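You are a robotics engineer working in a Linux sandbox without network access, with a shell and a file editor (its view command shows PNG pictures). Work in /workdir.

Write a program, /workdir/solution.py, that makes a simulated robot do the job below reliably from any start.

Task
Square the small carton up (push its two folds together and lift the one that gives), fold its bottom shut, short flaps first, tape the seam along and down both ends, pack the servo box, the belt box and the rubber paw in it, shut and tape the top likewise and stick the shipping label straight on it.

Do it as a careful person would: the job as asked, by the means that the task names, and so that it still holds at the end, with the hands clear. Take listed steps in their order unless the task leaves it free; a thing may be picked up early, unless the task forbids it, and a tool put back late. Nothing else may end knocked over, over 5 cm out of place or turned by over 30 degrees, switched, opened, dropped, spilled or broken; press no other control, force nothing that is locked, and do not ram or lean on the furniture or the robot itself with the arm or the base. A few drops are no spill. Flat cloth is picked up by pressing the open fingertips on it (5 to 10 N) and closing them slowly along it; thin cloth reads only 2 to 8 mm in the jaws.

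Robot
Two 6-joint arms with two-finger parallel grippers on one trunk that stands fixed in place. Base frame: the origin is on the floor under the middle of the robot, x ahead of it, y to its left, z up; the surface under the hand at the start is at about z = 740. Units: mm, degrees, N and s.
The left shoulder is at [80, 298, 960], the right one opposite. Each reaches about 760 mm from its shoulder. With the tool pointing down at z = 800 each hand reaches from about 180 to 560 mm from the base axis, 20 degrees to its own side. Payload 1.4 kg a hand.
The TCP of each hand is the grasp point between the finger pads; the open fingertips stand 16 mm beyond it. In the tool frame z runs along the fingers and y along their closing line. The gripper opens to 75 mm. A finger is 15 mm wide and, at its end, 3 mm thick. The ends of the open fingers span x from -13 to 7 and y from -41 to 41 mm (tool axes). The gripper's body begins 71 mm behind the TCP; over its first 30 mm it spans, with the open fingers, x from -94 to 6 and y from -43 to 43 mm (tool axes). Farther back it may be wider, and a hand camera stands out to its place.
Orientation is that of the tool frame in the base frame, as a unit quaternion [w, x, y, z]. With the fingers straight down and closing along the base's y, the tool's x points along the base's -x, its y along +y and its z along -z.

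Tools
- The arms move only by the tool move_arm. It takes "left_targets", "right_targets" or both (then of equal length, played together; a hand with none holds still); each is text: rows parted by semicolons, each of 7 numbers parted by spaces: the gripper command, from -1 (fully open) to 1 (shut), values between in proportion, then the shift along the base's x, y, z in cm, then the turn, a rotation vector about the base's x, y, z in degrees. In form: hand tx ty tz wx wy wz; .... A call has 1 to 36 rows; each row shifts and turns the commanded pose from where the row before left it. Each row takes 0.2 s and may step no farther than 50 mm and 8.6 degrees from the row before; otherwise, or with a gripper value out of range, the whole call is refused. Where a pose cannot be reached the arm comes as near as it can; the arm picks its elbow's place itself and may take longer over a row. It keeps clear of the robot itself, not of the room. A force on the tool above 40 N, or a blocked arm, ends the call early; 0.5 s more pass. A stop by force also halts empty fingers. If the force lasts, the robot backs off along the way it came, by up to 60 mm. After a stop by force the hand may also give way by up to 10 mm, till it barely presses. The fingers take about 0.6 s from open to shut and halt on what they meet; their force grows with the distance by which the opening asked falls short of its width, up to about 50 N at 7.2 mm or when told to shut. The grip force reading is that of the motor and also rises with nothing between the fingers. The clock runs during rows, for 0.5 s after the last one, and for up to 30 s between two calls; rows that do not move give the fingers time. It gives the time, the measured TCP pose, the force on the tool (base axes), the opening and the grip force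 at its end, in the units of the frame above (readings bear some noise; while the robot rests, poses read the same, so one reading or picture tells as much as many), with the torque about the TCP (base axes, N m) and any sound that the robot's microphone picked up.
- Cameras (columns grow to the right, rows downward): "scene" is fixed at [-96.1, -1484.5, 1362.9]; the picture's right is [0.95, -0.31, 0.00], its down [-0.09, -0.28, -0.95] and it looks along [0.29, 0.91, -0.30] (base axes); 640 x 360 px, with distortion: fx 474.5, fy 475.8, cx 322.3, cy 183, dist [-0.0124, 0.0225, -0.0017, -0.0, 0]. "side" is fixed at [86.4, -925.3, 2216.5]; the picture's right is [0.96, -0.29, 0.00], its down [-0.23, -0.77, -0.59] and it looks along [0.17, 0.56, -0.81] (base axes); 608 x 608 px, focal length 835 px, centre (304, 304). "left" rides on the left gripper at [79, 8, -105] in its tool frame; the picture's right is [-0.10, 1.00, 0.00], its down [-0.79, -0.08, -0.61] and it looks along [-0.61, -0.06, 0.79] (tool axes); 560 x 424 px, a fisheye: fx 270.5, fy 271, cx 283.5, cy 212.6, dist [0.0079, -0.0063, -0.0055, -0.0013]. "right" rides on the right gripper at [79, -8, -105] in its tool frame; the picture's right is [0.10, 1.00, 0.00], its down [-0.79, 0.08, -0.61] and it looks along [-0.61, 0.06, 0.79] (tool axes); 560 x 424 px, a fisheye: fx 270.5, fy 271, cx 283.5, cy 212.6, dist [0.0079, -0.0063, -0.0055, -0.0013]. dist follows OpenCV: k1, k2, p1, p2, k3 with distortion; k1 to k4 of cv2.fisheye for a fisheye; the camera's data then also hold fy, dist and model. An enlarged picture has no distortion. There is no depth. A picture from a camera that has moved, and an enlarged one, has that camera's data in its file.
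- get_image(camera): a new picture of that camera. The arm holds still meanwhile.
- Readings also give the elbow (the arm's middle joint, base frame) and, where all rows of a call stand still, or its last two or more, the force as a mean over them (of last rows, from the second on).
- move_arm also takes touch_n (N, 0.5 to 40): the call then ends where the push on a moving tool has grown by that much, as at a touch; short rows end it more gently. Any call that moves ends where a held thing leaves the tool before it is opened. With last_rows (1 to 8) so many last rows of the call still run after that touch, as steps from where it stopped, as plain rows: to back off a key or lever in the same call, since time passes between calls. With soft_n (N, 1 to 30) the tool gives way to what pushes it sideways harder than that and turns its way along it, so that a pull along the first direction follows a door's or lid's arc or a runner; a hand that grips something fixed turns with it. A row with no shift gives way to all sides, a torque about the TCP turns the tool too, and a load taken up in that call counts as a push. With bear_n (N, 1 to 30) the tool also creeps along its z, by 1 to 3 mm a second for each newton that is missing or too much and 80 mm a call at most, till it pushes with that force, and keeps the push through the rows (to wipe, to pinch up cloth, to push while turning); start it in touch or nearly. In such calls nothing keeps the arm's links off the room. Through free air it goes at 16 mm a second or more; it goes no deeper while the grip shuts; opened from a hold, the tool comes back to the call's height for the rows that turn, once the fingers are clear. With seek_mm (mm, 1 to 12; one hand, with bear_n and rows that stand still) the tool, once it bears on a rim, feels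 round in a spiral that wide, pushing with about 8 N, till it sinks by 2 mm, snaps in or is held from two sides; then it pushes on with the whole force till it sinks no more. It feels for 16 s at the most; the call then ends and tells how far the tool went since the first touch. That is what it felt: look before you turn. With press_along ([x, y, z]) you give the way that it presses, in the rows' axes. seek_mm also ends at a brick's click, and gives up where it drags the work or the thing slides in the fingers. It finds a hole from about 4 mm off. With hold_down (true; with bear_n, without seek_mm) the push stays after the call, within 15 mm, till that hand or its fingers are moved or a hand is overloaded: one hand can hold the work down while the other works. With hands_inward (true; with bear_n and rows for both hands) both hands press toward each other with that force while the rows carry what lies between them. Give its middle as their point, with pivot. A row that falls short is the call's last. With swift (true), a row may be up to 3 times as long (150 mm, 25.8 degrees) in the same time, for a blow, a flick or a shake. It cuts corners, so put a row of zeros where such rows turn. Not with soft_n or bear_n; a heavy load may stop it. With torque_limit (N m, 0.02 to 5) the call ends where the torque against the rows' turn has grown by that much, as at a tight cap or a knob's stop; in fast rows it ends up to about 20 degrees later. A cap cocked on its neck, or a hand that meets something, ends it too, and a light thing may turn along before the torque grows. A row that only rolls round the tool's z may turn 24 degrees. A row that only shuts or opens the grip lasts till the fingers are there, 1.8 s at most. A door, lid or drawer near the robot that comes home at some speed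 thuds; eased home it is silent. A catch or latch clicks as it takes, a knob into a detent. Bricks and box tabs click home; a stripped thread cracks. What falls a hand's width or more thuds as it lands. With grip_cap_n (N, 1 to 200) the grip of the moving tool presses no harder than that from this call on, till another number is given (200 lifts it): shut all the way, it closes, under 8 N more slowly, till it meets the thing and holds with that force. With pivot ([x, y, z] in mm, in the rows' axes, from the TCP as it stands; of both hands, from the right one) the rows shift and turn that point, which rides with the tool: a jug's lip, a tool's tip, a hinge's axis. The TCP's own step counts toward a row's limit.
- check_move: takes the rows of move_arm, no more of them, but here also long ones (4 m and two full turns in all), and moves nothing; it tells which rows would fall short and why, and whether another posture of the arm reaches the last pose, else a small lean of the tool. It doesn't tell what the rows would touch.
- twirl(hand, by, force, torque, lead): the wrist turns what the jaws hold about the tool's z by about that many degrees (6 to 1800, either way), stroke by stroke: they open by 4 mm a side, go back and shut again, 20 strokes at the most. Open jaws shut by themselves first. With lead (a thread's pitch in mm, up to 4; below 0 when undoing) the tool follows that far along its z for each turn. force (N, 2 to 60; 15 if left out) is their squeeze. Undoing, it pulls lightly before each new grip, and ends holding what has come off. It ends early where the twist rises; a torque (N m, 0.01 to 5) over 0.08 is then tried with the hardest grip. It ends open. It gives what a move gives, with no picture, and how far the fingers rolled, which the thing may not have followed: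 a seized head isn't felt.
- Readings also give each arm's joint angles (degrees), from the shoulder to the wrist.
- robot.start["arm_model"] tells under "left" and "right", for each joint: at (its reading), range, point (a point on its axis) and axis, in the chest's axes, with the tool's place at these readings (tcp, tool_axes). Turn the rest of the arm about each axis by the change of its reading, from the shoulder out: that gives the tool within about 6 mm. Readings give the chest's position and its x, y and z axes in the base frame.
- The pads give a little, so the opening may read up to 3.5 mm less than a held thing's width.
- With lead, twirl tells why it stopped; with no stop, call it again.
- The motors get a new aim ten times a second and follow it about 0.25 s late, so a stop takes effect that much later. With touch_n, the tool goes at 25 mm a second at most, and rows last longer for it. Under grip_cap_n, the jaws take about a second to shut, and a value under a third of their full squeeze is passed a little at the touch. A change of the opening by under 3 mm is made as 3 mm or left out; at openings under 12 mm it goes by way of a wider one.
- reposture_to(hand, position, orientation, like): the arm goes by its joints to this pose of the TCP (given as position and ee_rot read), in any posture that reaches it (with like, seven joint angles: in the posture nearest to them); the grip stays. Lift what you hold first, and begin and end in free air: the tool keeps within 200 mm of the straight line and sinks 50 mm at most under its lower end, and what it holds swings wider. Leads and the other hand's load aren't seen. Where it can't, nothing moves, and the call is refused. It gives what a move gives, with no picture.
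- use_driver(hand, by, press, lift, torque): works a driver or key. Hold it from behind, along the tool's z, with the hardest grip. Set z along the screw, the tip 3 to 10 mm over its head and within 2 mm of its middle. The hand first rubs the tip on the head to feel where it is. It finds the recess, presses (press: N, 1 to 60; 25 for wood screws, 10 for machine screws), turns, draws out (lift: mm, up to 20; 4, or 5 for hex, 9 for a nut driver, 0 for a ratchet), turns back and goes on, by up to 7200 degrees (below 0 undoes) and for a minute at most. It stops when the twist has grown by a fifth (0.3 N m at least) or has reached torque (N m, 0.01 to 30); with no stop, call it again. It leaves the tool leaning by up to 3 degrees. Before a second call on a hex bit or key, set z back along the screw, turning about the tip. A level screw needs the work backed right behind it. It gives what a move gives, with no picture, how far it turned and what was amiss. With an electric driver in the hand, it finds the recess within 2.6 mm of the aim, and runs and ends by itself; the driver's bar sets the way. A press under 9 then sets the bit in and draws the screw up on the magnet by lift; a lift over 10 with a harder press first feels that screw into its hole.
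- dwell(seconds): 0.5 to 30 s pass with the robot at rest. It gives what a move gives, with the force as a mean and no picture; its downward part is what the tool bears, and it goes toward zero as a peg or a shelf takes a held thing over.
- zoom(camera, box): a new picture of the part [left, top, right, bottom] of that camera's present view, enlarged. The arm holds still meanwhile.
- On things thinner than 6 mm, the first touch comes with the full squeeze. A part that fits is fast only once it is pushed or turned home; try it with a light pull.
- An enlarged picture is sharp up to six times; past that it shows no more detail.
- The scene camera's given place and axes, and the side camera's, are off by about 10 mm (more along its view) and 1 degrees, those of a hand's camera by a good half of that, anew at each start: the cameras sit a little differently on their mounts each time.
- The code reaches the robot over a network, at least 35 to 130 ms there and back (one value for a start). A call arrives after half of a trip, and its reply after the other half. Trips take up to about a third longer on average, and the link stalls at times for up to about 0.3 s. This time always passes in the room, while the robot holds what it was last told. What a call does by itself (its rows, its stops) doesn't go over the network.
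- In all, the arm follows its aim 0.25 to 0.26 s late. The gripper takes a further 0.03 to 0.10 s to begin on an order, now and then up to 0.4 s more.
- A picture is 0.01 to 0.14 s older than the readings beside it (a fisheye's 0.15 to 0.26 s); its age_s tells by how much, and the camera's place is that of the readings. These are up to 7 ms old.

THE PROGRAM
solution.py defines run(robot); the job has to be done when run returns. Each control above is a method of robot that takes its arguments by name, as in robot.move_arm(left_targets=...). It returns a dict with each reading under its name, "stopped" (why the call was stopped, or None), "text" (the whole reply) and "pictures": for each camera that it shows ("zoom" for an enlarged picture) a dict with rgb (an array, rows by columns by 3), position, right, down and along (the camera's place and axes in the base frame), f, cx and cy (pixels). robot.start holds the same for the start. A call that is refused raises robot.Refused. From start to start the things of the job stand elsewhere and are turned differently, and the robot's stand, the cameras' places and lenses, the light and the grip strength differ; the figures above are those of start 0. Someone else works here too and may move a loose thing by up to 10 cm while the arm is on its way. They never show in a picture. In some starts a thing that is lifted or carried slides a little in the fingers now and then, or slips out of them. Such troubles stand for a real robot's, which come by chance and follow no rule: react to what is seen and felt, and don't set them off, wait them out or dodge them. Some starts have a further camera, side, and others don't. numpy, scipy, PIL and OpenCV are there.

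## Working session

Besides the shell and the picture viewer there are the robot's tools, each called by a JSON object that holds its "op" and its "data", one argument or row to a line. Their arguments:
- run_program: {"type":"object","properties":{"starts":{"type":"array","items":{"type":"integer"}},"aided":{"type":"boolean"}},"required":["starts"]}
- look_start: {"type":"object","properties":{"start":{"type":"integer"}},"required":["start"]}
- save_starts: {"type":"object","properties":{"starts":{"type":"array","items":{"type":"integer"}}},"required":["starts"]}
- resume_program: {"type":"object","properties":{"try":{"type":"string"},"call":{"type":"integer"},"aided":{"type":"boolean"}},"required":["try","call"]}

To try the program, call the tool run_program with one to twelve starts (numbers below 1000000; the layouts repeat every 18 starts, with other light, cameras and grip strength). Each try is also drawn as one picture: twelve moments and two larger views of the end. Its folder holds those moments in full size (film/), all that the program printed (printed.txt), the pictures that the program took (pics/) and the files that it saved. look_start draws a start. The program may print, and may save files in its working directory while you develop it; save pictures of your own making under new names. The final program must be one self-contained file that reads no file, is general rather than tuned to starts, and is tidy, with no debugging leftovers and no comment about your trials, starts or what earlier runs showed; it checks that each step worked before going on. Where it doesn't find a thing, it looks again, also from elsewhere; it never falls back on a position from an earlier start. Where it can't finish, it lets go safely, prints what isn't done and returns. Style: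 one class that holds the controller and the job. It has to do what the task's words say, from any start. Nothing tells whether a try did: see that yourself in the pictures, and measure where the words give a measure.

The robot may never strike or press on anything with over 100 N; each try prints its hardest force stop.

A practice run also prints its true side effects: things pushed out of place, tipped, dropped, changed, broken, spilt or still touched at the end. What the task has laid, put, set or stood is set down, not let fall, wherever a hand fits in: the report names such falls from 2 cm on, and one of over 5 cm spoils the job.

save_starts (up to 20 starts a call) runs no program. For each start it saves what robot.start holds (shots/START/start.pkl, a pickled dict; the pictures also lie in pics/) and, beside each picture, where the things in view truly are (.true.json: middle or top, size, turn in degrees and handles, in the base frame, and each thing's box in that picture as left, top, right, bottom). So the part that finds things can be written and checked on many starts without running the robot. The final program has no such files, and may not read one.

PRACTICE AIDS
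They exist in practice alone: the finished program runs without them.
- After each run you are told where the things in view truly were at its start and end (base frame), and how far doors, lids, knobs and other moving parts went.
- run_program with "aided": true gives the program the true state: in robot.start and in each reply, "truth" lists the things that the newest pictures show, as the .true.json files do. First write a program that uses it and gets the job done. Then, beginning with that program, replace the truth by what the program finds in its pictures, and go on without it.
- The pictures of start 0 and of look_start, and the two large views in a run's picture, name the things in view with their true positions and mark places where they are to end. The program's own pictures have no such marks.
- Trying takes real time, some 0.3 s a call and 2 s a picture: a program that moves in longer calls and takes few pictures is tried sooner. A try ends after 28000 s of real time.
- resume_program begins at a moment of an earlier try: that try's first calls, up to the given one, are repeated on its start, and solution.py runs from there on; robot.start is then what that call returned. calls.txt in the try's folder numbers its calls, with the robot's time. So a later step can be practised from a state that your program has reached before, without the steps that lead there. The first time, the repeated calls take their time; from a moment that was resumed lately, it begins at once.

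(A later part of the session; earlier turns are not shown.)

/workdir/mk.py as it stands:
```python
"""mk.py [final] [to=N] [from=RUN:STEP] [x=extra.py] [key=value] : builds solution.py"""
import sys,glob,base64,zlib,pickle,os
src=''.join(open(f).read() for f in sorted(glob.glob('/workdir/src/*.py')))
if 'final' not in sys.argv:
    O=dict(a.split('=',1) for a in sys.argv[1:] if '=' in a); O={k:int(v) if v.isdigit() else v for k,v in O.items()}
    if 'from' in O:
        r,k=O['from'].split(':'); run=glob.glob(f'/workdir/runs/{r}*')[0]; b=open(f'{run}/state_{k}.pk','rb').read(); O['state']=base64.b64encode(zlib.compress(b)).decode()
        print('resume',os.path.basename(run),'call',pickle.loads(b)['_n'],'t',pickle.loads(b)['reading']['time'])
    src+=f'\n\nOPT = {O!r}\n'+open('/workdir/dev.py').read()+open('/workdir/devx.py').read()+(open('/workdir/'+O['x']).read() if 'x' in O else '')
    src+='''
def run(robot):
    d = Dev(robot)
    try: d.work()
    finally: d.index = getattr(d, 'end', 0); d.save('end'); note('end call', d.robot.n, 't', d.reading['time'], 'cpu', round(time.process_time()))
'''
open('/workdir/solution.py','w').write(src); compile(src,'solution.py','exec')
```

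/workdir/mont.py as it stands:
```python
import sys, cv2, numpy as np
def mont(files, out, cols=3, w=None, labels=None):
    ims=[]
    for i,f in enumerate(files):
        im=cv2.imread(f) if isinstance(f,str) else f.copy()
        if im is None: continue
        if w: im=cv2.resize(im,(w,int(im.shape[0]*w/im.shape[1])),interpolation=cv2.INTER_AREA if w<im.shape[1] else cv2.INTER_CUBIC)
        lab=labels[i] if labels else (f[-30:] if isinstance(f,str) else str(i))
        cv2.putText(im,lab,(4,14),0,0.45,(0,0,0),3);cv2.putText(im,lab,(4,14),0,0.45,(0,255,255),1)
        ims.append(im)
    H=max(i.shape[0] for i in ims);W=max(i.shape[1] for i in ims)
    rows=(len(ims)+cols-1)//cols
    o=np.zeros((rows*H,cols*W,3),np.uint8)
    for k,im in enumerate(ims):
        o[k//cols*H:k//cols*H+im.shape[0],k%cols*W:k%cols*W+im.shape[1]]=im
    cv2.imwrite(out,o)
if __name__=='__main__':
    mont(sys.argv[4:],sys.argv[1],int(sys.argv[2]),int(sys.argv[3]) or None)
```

View /workdir/v/a.png

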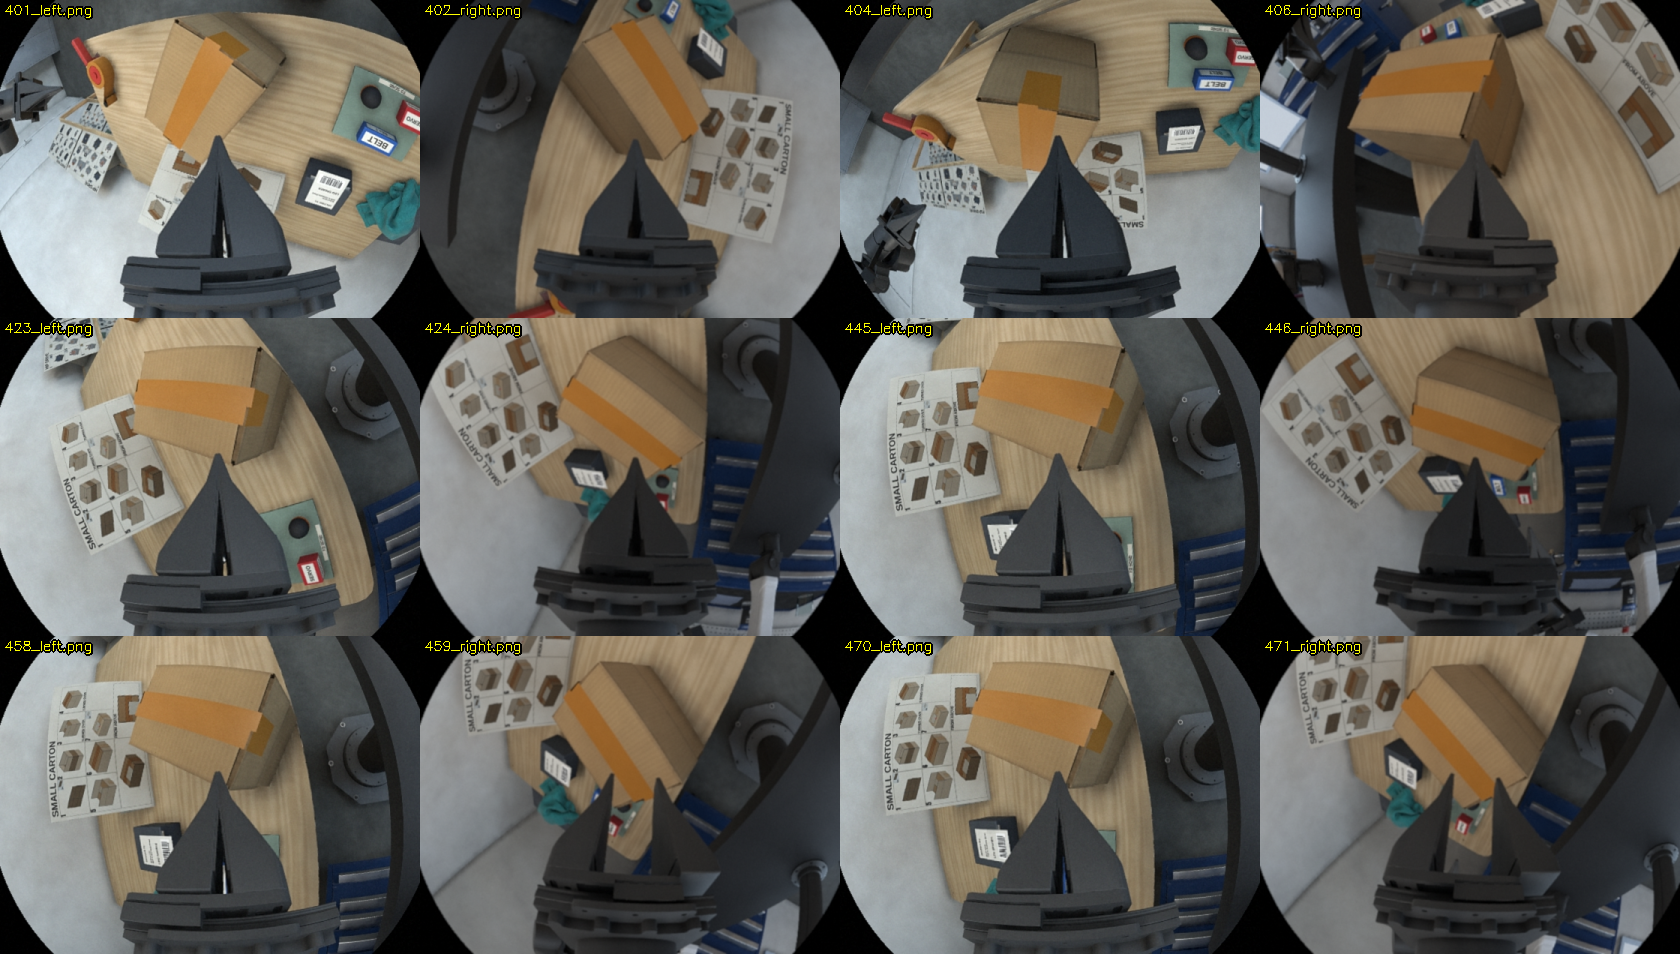

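View /workdir/runs/092_start121/film.png

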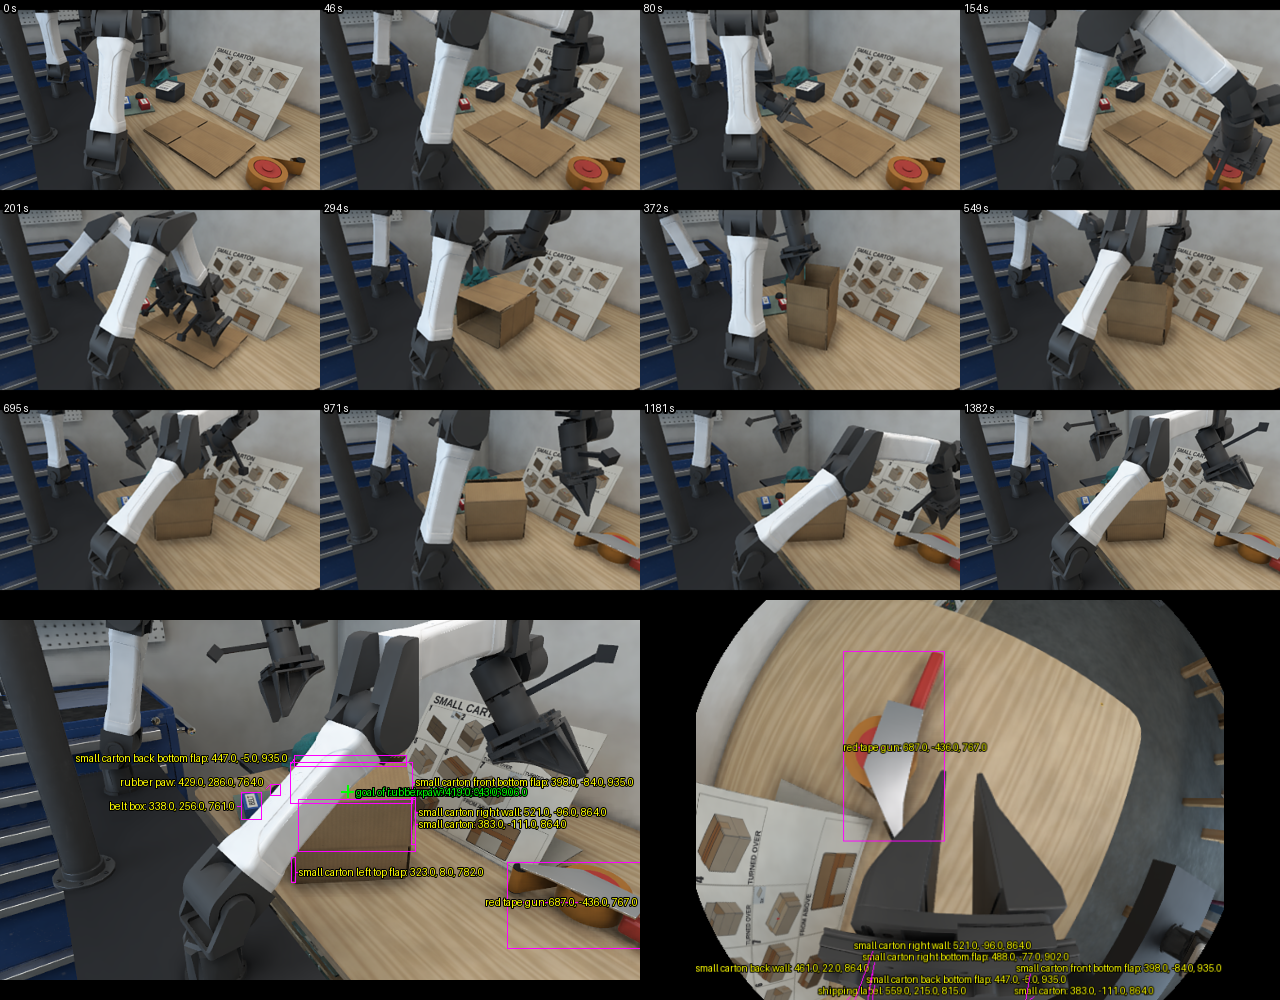

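```bash
cd /workdir && ls runs/092_start121/pics | grep png | tail -62 | tr '\n' ' '; echo; cat dev.py devx.py; cat off.py | head -40
```

```text
232_right.png 250_left.png 251_right.png 276_left.png 277_right.png 293_left.png 294_right.png 311_left.png 312_right.png 332_left.png 333_right.png 352_left.png 353_right.png 366_right.png 368_right.png 370_right.png 384_right.png 386_right.png 388_right.png 391_left.png 392_right.png 402_right.png 404_right.png 406_right.png 409_right.png 411_right.png 413_right.png 415_right.png 422_right.png 424_right.png 426_right.png 428_right.png 432_right.png 434_right.png 437_left.png 438_right.png 446_right.png 448_right.png 452_right.png 454_right.png 457_left.png 458_right.png 466_right.png 468_right.png 470_right.png 472_right.png 474_right.png 479_right.png 481_right.png 483_right.png 485_right.png 487_right.png 489_right.png 491_right.png 493_right.png 496_right.png 500_right.png 502_right.png 505_right.png 507_right.png 509_right.png 511_right.png 


# ======================= development wrapper (never part of the final program) =======================
import base64, pickle, time, traceback, zlib
np.set_printoptions(precision=1, suppress=True, linewidth=200)
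def enc(o):
    if isinstance(o, tuple) and hasattr(o, '_fields'): return {'__nt': type(o).__name__, 'v': [enc(x) for x in o]}
    if isinstance(o, SimpleNamespace): return {'__ns': enc(vars(o))}
    if isinstance(o, dict): return {k: enc(v) for k, v in o.items()}
    if isinstance(o, (list, tuple)): return type(o)(enc(x) for x in o)
    return o
def dec(o):
    if isinstance(o, dict):
        if '__nt' in o: return globals()[o['__nt']](*[dec(x) for x in o['v']])
        if '__ns' in o: return SimpleNamespace(**dec(o['__ns']))
        return {k: dec(v) for k, v in o.items()}
    if isinstance(o, (list, tuple)): return type(o)(dec(x) for x in o)
    return o
def dump(name, o):
    with open(name, 'ab') as f: pickle.dump(enc(o), f)
class Proxy:
    def __init__(s, robot): s.r = robot; s.start = robot.start; s.Refused = robot.Refused; s.n = 0; s.truth = {}; s.fresh = []; s.up(robot.start); s.tag = ''
    def up(s, r):
        if r.get('truth') is not None:
            s.fresh = r['truth']
            for t in r['truth']: s.truth[t['name'].replace('small carton ', '')] = t
    def __getattr__(s, name):
        def call(**k):
            r = getattr(s.r, name)(**k); s.n += 1; s.up(r); s.last = r
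            dump('calls.pk', dict(n=s.n, name=name, tag=s.tag, args=k, reply={a: b for a, b in r.items() if a not in ('pictures', 'truth')}))
            return r
        return call
def note(*a):
    with open('notes.txt', 'a') as f: print(*a, file=f)
class Base(Packer):
    def __init__(s, robot):
        robot = Proxy(robot)
        if 'right_position' not in robot.start: robot.start = robot.r.dwell(seconds=0.5); extra = 1
        else: extra = 0
        super().__init__(robot); s.index = 0
        if OPT.get('state'):
            st = dec(pickle.loads(zlib.decompress(base64.b64decode(OPT['state'])))); robot.n = st.pop('_n') + extra; robot.truth = st.pop('_truth'); s.__dict__.update(st); s.held = {}; vars(s).pop('put_back', 0)
    def save(s, name):
        st = {k: v for k, v in vars(s).items() if k not in ('robot', 'views', 'points', 'held', 'to_pack')}; st['reading'] = {k: v for k, v in s.reading.items() if k not in ('pictures', 'truth')}
        st['_n'] = s.robot.n; st['_truth'] = s.robot.truth; dump(f'state_{name}.pk', st)
    def picture(s, hand, **k):
        v = super().picture(hand, **k)
        dump('views.pk', dict(n=s.robot.n, tag=s.robot.tag, view={k: x for k, x in vars(v).items() if k not in ('rgb', 'tint', 'edges')} | {'clear': cv2.imencode('.png', v.clear)[1]}, truth=s.robot.fresh, carton=s.carton)); v.n = s.robot.n
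        return v
    def shot(s, name, target=None, w=100, cam='scene'):
        """a debugging picture from a fixed camera"""
        if OPT.get('dry'): return
        if 'fixed' not in vars(s): s.fixed = {}
        if cam not in s.fixed: s.fixed[cam] = {k: v for k, v in s.robot.get_image(camera=cam)['pictures'][cam].items() if k != 'rgb'}
        c = s.fixed[cam]; d = (vec(420, -70, 850) if target is None else target) - c['position']; W, H = (640, 360) if cam == 'scene' else (608, 608)
        u = vec(d @ c['right'], d @ c['down']) / (d @ c['along']) * c['f'] + (c['cx'], c['cy']); w = min(W / 2, w * c['f'] / (d @ c['along']) * 3.3); b = np.r_[u - (w, w * H / W), u + (w, w * H / W)]
        b[[0, 2]] += max(0, -b[0]) - max(0, b[2] - W); b[[1, 3]] += max(0, -b[1]) - max(0, b[3] - H)
        cv2.imwrite(f'{s.robot.n:03d}_{name}.jpg', s.robot.zoom(camera=cam, box=[int(x) for x in np.clip(b, 0, [W, H, W, H])])['pictures']['zoom']['rgb'][:, :, ::-1]); note(s.robot.n, name, s.true_line())
    def true_line(s):
        T = s.robot.truth; g = lambda k: round(T[k]['now']) if k in T else '?'; c = T.get('small carton', {})
        return f"wall {g('left wall')} " + ' '.join(e[0] + ' ' + ' '.join(str(g(f'{w} {e} flap')) for w in ('left', 'right', 'front', 'back')) for e in ('bottom', 'top')) + f" {c.get('centre')} {c.get('yaw')} {c.get('tilt')}"
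    def steps(s):
        def wrapped(i, name, step):
            def go():
                s.robot.tag = name; s.index = i; s.save(str(i)); note(f'== {i} {name} call {s.robot.n} t {s.reading["time"]} cpu {time.process_time():.0f}')
                try: return step()
                except BaseException: note(traceback.format_exc()); raise
            return go
        L = [(n, wrapped(i, n, f)) for i, (n, f) in enumerate(super().steps())]
        s.end = min(len(L), OPT.get('to', 99) + 1)
        return L[s.index:s.end]
def true_numbers(T, c):
    """the carton's numbers from truth, for the posture that c claims"""
    t = T['small carton']; g = lambda k: T[k]['now'] if k in T else np.nan
    a = next((v for v in (g('left wall'), g('right wall'), 180 - g('back wall')) if not np.isnan(v)), 90); F = on_table(*t['centre'][:2], t['yaw'])
    if not c.shut: p = at(F, 76 * cosd(a), 0 if c.lying else 76.75 * sind(a), 0); fl = [g(f'{w} bottom flap') for w in ('left', 'right', 'front', 'back')]
    else: a = 180 - a; p = at(F, -76 * cosd(a), 0 if c.lying else -76.75 * sind(a), 0); fl = [g(f'{w} top flap') for w in ('left', 'right', 'back', 'front')]
    return np.r_[p[:2], t['yaw'], a, fl]
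def fmt(a): return ' '.join(f'{x:.0f}' for x in a)
class Dev(Base):
    def calibrate(s, views):
        points = super().calibrate(views); dump('survey.pk', dict(errors=s.errors, points=points, poses=[(v.n, v.p, v.R) for v in views])); return points
    def take_stock(s, *a):
        super().take_stock(*a); note('bench', s.bench, 'gun', s.gun, 'carton', fmt(s.carton[:3]))
    def fit_carton(s, views, *a, **k):
        before = s.carton; t = time.process_time(); score = super().fit_carton(views, *a, **k); n = carton_numbers(s.carton)
        dump('fits.pk', dict(views=[v.n for v in views], before=before, after=s.carton, score=score, truth=dict(s.robot.truth), tag=s.robot.tag, wood=s.wood))
        tr = f' true {fmt(true_numbers(s.robot.truth, s.carton))} z {s.robot.truth["small carton"]["centre"][2]:.0f}' if 'small carton' in s.robot.truth else ''
        note(s.robot.n, f'  carton {score:.2f} guess {fmt(carton_numbers(before))} fit {fmt(n)}{tr} {time.process_time() - t:.1f}s'); return score
    def fit_gun(s, views, *a):
        ok = super().fit_gun(views, *a); t = s.robot.truth.get('red tape gun'); note(s.robot.n, '  gun', ok, fmt(s.gun), t and (t['centre'], t['yaw'], t['tilt'])); return ok
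    def gun_in_hand(s, held):
        h = super().gun_in_hand(held); note(s.robot.n, '  in hand', h.p - held.p, rotvec(h.R @ held.R.T), h is held); return h
    def drive(s, *a, **k):
        try: m = super().drive(*a, **k)
        except BaseException as e:
            with open('moves.txt', 'a') as f: print(s.robot.n, 'FAILED', e, file=f)
            raise
        with open('moves.txt', 'a') as f:
            fr = sys._getframe(1); fr = fr.f_back if fr.f_code.co_name in ('settle', 'roll', 'swing') else fr
            print(s.robot.n, fr.f_code.co_name, *[f"| {h[0]} at {fmt(at(s.pose(h), *(k[h][-1] if isinstance(k[h], list) else k[h]).tip))} miss {fmt(m[h])} lag {fmt(s.lag[h])} F {fmt(s.reading[h + '_wrist_force'])} w {s.width(h):.1f}" for h in m], s.heard, file=f)
        return m
    def steps(s):
        def shown(i, name, step):
            def go():
                try: step()
                finally:
                    if OPT.get('shots', 1): s.shot(f's{s.index}')
            return go
        return [(n, shown(i, n, f)) for i, (n, f) in enumerate(super().steps())]
import sys
_Dev = Dev
class Dev(_Dev):
    def spot(s, view, thing, near, within):
        ok = super().spot(view, thing, near, within); t = s.robot.truth.get(thing.name.replace('label', 'shipping label')); g = s.sights.get(thing.name)
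        note(s.robot.n, '  spot', thing.name, ok, ok and f'{fmt(g.p)} {yaw_of(g):.1f} {g.size}', t and (t['centre'], t['yaw'], t['tilt'])); return ok
    def see_tape(s):
        super().see_tape(); note(s.robot.n, '  tape seen', s.carton.taped, s.sealed)
    def let_go(s):
        note(s.robot.n, '  TROUBLE', str(sys.exc_info()[1])[:150], [f.name for f in traceback.extract_tb(sys.exc_info()[2]) if f.name not in ('go', 'drive', 'play', '<lambda>', 'insist')][-3:]); super().let_go()
"""offline helpers: exec(open('off.py').read())"""
import glob,pickle,json,time,sys,os
SRC=''.join(open(f).read() for f in sorted(glob.glob('/workdir/src/*.py'))); OPT={'dry':1}
exec(compile(SRC,'src','exec')); exec(open('/workdir/dev.py').read()); exec(open('/workdir/devx.py').read())
from mont import mont
def loadall(f):
    L=[]
    with open(f,'rb') as h:
        while True:
            try: L.append(dec(pickle.load(h)))
            except EOFError: return L
def rundir(r): return sorted(glob.glob(f'/workdir/runs/{r}*'))[-1]
def load_views(r,rgb=True):
    d=rundir(r); out=[]; cal={}
    if os.path.exists(d+'/survey.pk'): cal={n:(p,R) for n,p,R in loadall(d+'/survey.pk')[0]['poses']}
    for o in loadall(d+'/views.pk'):
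        v=SimpleNamespace(**o['view']); v.n=o['n']; v.edges={}; v.tag=o['tag']; v.guess=o['carton']; v.truth={t['name'].replace('small carton ',''):t for t in o['truth']}; v.run=os.path.basename(d)
        v.file=d+'/pics/'+PICS(d)[len(out)]
        if rgb: v.rgb=cv2.imread(v.file)[:,:,::-1].copy(); v.clear=cv2.imdecode(v.clear,0); v.tint=tint_of(v.rgb)
        if v.n in cal: v.p,v.R=cal[v.n]
        out.append(v)
    return out
_P={}
def PICS(d):
    if d not in _P: _P[d]=sorted((f for f in os.listdir(d+'/pics') if f.endswith(('left.png','right.png')) and not f.startswith('000')),key=lambda f:int(f.split('_')[0]))
    return _P[d]
def truths(views):
    T={}
    for v in views: T.update(v.truth)
    return T
def masked(v):
    im=v.rgb[:,:,::-1].copy(); cv2.drawContours(im,cv2.findContours(v.clear,cv2.RETR_LIST,cv2.CHAIN_APPROX_SIMPLE)[0],-1,(255,0,255),1); return im
def draw(v,solids,im=None,c=(0,255,0),k=2):
    if im is None: im=cv2.resize(v.rgb[:,:,::-1],None,fx=k,fy=k,interpolation=cv2.INTER_CUBIC)
    parts,places,_=outline(solids); P=spots(solids,parts,places); P=P[unhidden(solids,P,v.p)]
    for u in project(v,P): cv2.circle(im,tuple(np.round((u+0.5)*k-0.5).astype(int).tolist()),1,c,-1)
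    return im
def crop(v,im,solids,k=2,m=40):
    u=project(v,solids.centres)*k; c=(u.min(0)+u.max(0))/2; w=np.ptp(u,axis=0).max()/2+m*k
    return cv2.getRectSubPix(im,(int(2*w),int(2*w)),(float(c[0]),float(c[1])))
```

```bash
cd /workdir/runs/092_start121/pics && python3 /workdir/mont.py /workdir/v/a.png 5 360 366_right.png 368_right.png 370_right.png 384_right.png 386_right.png 388_right.png 391_left.png 392_right.png 402_right.png 404_right.png 406_right.png 409_right.png 411_right.png 413_right.png 415_right.png 422_right.png 424_right.png 426_right.png 428_right.png 432_right.png; cd ..; sed -n 315,400p calls.txt | awk '{printf "%s:%s:%s ", $1,$2,substr($4,1,3)}'; ls film
```

```text
315:822.8:mov 316:823.6:mov 317:824.4:mov 318:826.0:mov 319:827.2:mov 320:828.1:mov 321:829.5:mov 322:831.1:mov 323:831.2:get 324:835.9:mov 325:835.9:get 326:845.7:mov 327:845.8:get 328:848.1:mov 329:848.9:mov 330:849.9:mov 331:850.8:mov 332:851.9:mov 333:853.0:mov 334:858.6:mov 335:860.9:mov 336:862.1:mov 337:864.3:mov 338:865.3:mov 339:869.5:mov 340:869.6:get 341:875.5:mov 342:875.6:get 343:884.6:mov 344:884.7:get 345:892.3:mov 346:896.5:mov 347:896.7:get 348:896.8:get 349:920.9:mov 350:922.6:mov 351:923.4:mov 352:924.2:mov 353:925.3:mov 354:929.5:mov 355:931.3:mov 356:936.0:mov 357:936.1:get 358:945.5:mov 359:945.6:get 360:956.4:mov 361:956.4:get 362:970.9:mov 363:971.0:get 364:976.9:mov 365:976.9:get 366:984.0:mov 367:984.0:get 368:994.0:mov 369:994.1:get 370:1011.5:mov 371:1013.1:mov 372:1017.3:mov 373:1019.2:mov 374:1026.2:mov 375:1026.3:get 376:1033.0:mov 377:1033.0:get 378:1039.0:mov 379:1039.1:get 380:1044.1:mov 381:1044.3:get 382:1050.6:mov 383:1051.7:mov 384:1054.9:mov 385:1055.0:get 386:1060.8:mov 387:1060.9:get 388:1067.6:mov 389:1072.8:mov 390:1072.9:get 391:1073.0:get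 392:1093.5:mov 393:1095.1:mov 394:1095.9:mov 395:1103.5:mov 396:1105.7:mov 397:1109.5:mov 398:1109.6:get 399:1117.6:mov 400:1117.7:get 00_0s.png
01_46s.png
02_80s.png
03_154s.png
04_201s.png
05_294s.png
06_372s.png
07_549s.png
08_695s.png
09_971s.png
10_1181s.png
11_1382s.png
```

View /workdir/v/a.png

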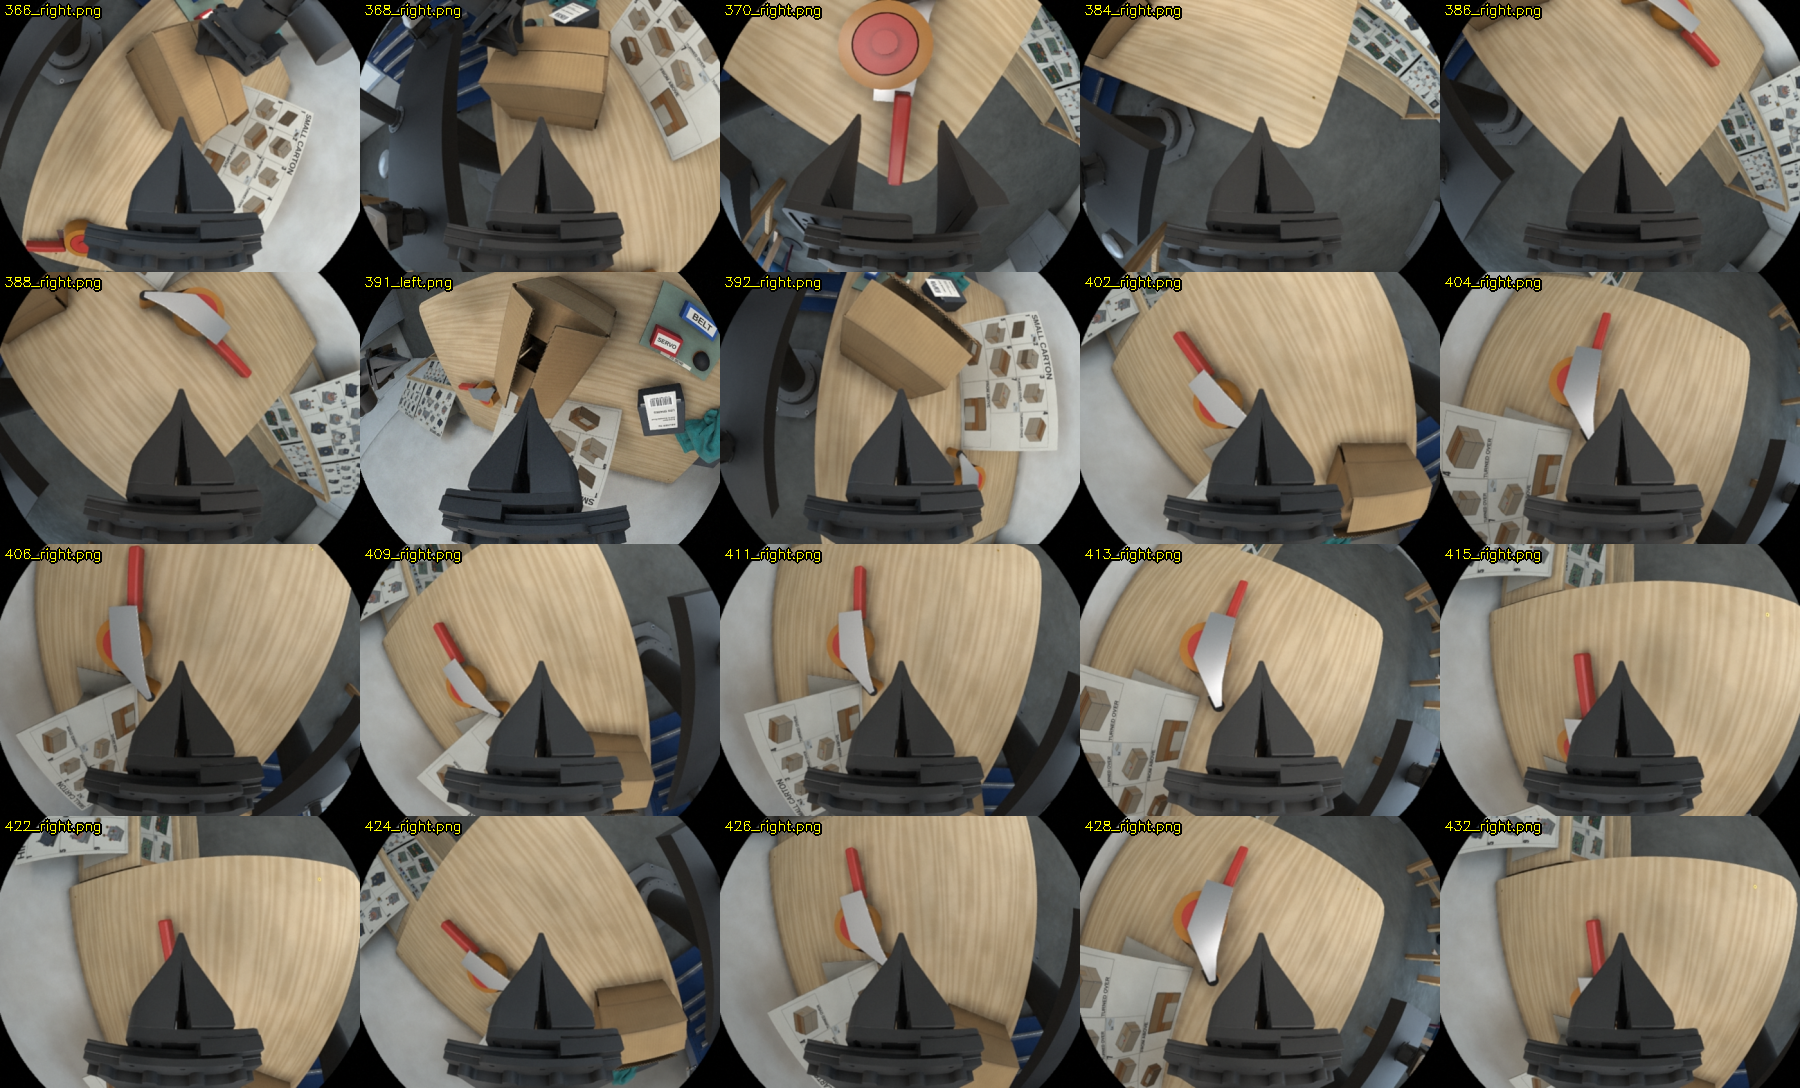

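```bash
cd /workdir && python3 mk.py to=10; cat src/b_math.py | sed -n 1,200p
```

```text
# ---------------------------------------------------------------------------------------------------- geometry

def vec(*values):
    return np.array(values, float)


def stack(*parts):
    """Join arrays of like or broadcastable shape along a new last axis."""
    return np.stack(np.broadcast_arrays(*parts), -1).astype(float)


def norm(v):
    return np.linalg.norm(v, axis=-1)


def unit(v):
    return v / (norm(v)[..., None] + 1e-12)


def dot(a, b):
    return (a * b).sum(-1)


def sind(angle):
    return np.sin(np.radians(angle))


def cosd(angle):
    return np.cos(np.radians(angle))


def atand(y, x):
    return np.degrees(np.arctan2(y, x))


def wrap(angle, period=360):
    return (angle + period / 2) % period - period / 2


def heading(angle):
    return stack(cosd(angle), sind(angle), 0)


def mix(a, b, angle):
    """The direction that lies `angle` from a toward b, which is square to it."""
    return cosd(angle)[..., None] * a + sind(angle)[..., None] * b


def spin(axis, angle):
    return turned(np.outer(angle, unit(axis))).reshape(np.shape(angle) + (3, 3))


def turned(rotation_vector):
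    return Rotation.from_rotvec(rotation_vector, degrees=True).as_matrix()


def rotvec(R):
    return Rotation.from_matrix(R).as_rotvec(degrees=True)


def axes(z, x):
    """The orientation with this z axis whose x axis is nearest to x."""
    z = unit(z)
    x = unit(x - z * dot(x, z)[..., None])
    return stack(x, np.cross(z, x), z)


def jaw_axes(z, closing, camera_side):
    """The tool orientation with its fingers along z, closing along that line, the camera toward that side."""
    x = np.cross(closing, z)
    return axes(z, x if x @ camera_side > 0 else -x)


def on_table(x, y, yaw):
    return Pose(vec(x, y, TABLE), spin(Z, yaw))


def at(frame, x, y, z):
    return frame.p + stack(x, y, z) @ frame.R.T


def way(frame, x, y, z):
    return frame.R @ vec(x, y, z)


def local(frame, points):
    return (points - frame.p) @ frame.R


def yaw_of(frame):
    return atand(frame.R[1, 0], frame.R[0, 0])


def grid(*ranges):
    """All combinations of the given values, one in each row."""
    return stack(*np.meshgrid(*ranges, indexing='ij')).reshape(-1, len(ranges))


def distinct(rows, scale):
    """The rows whose first numbers differ by more than the scale from those of all rows that were kept before."""
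    kept = []
    for row in rows:
        if all(norm((row - other)[:len(scale)] / scale) > 1 for other in kept):
            kept.append(row)
    return kept


def box_gap(box, centres, radii):
    """How far the nearest of some spheres is from a box."""
    beyond = np.abs(local(box, centres)) - box.half
    return (norm(np.maximum(beyond, 0)) + np.minimum(beyond.max(-1), 0) - radii).min(-1)


# -------------------------------------------------------------------------------------------------- kinematics

def forward(hand, q):
    """The tool's pose and each joint's place and axis at the joint angles q, for one posture or many."""
    side = SIDE[hand]
    turn, shoulder, elbow, pitch, swing, roll = np.moveaxis(np.asarray(q, float), -1, 0)
    out, across = heading(side * turn), heading(side * turn + 90)
    first = SHOULDER[hand] + 0 * out
    second = first + SHOULDER_LINK * out
    third = second + UPPER_ARM * mix(Z, out, shoulder)
    fourth = third + FOREARM * mix(Z, out, shoulder + elbow - ELBOW_BEND)
    last_link = mix(Z, out, shoulder + elbow + pitch)
    wrist = fourth + WRIST_LINK * last_link
    hinge = np.cross(across, last_link)
    z = mix(last_link, across, side * (90 - swing))
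    x = mix(hinge, np.cross(z, hinge), side * roll)
    R = stack(x, np.cross(z, x), z)
    places = np.stack([first, second, third, fourth, wrist, wrist], -2)
    directions = np.stack([side * Z + 0 * out, across, across, across, side * hinge, side * z], -2)
    return Pose(wrist + R @ WRIST_TO_TCP, R), places, directions


def inverse(hand, pose):
    """The joint angles for one tool pose or many, and the degrees that are left to the nearest limit."""
    side = SIDE[hand]
    x, z = pose.R[..., 0], pose.R[..., 2]
    wrist = pose.p - pose.R @ WRIST_TO_TCP - SHOULDER[hand]
    turn = atand(wrist[..., 1], wrist[..., 0])
    out, across = heading(turn), heading(turn + 90)
    slope = atand(dot(z, out), z[..., 2]) % 360
    last_link = mix(Z, out, slope)
    span = wrist - WRIST_LINK * last_link - SHOULDER_LINK * out
    cosine = (dot(span, span) - UPPER_ARM ** 2 - FOREARM ** 2) / (2 * UPPER_ARM * FOREARM)
    bend = np.degrees(np.arccos(np.clip(cosine, -1, 1)))
    shoulder = atand(dot(span, out), span[..., 2]) - atand(FOREARM * sind(bend), UPPER_ARM + FOREARM * cosd(bend))
    hinge = np.cross(across, last_link)
    q = stack(side * turn, shoulder, bend + ELBOW_BEND, slope - shoulder - bend - ELBOW_BEND,
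              90 - side * atand(dot(z, across), dot(z, last_link)), side * atand(dot(np.cross(hinge, x), z), dot(hinge, x)))
    margin = np.minimum(q - JOINT_RANGE[:, 0], JOINT_RANGE[:, 1] - q).min(-1)
    return q, margin - 500 * np.maximum(cosine - 1, 0)


def margin_of(hand, aim):
    return inverse(hand, Pose(aim.p - aim.R @ aim.tip, aim.R))[1]


def shifted(hand, pose, change):
    """The pose that results when the joints turn by change(tool pose, joint places, joint axes)."""
    q = inverse(hand, pose)[0]
    before, places, directions = forward(hand, q)
    after = forward(hand, q + change(before, places, directions))[0]
    return Pose(pose.p + after.p - before.p, after.R @ before.R.T @ pose.R)


def droop(tool, places, directions):
    """The degrees by which each joint gives under the arm's own weight, unseen by its motor."""
    centres = [places[1:3].mean(0), places[2:4].mean(0), places[3], places[4], at(tool, -44, 0, -100)]
    moments = np.cross(np.array(centres) - places[:, None], -9.81e-3 * Z)
    return PLAY * dot(np.triu(np.tile([1.0, 1.0, 0.4, 0.35, 0.8], (6, 1)), -1), dot(moments, directions[:, None]))


def loaded(hand, pose, point, force, moment):
    """The pose to command so that the soft arm, standing at `pose`, exerts a force at `point` and a moment."""
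    def wind_up(_, places, directions):
        return np.degrees(dot(directions, np.cross(point - places, force) / 1000 + moment) / STIFFNESS)
    return shifted(hand, pose, wind_up)


def rows_text(opening, rows):
    """Rows of shifts in mm and turns in degrees, as the robot takes them."""
    return '; '.join(' '.join(f'{value:.4f}' for value in (1 - 2 * opening / OPEN, *row[:3] / 10, *row[3:]))
                     for row in rows)


def arm_spheres(hand, q, opening, load=()):
    """Centres and radii of spheres that cover an arm, its hand and the load's spheres (in tool axes)."""
    tool, places, directions = forward(hand, q)
    fingers = [(x, side * (opening / 2 + y), z, r) for side in (-1, 1) for x, y, z, r in
               ((1, 2, 10, 7), (-3, 4, -5, 11), (-7, 8, -25, 16), (-8, 14, -50, 17), (-38, 10, -50, 17), (-66, 10, -64, 14))]
    body = [(x, y, -84, 22) for x in (-74, -44, -14) for y in (-30, 0, 30)]
    rest = [(-44, 0, -122, 34), (15, 0, -112, 12), (48, 0, -112, 12), (84, -8 * SIDE[hand], -112, 19)]
    held = np.array(fingers + body + rest + list(load), float)
    centres = [tool.p[..., None, :] + held[:, :3] @ np.swapaxes(tool.R, -1, -2)]
    for joint, count in ((1, 6), (2, 7), (3, 3)):
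        share = np.linspace(0, 1, count)[:, None]
        centres.append((1 - share) * places[..., [joint], :] + share * places[..., [joint + 1], :])
```

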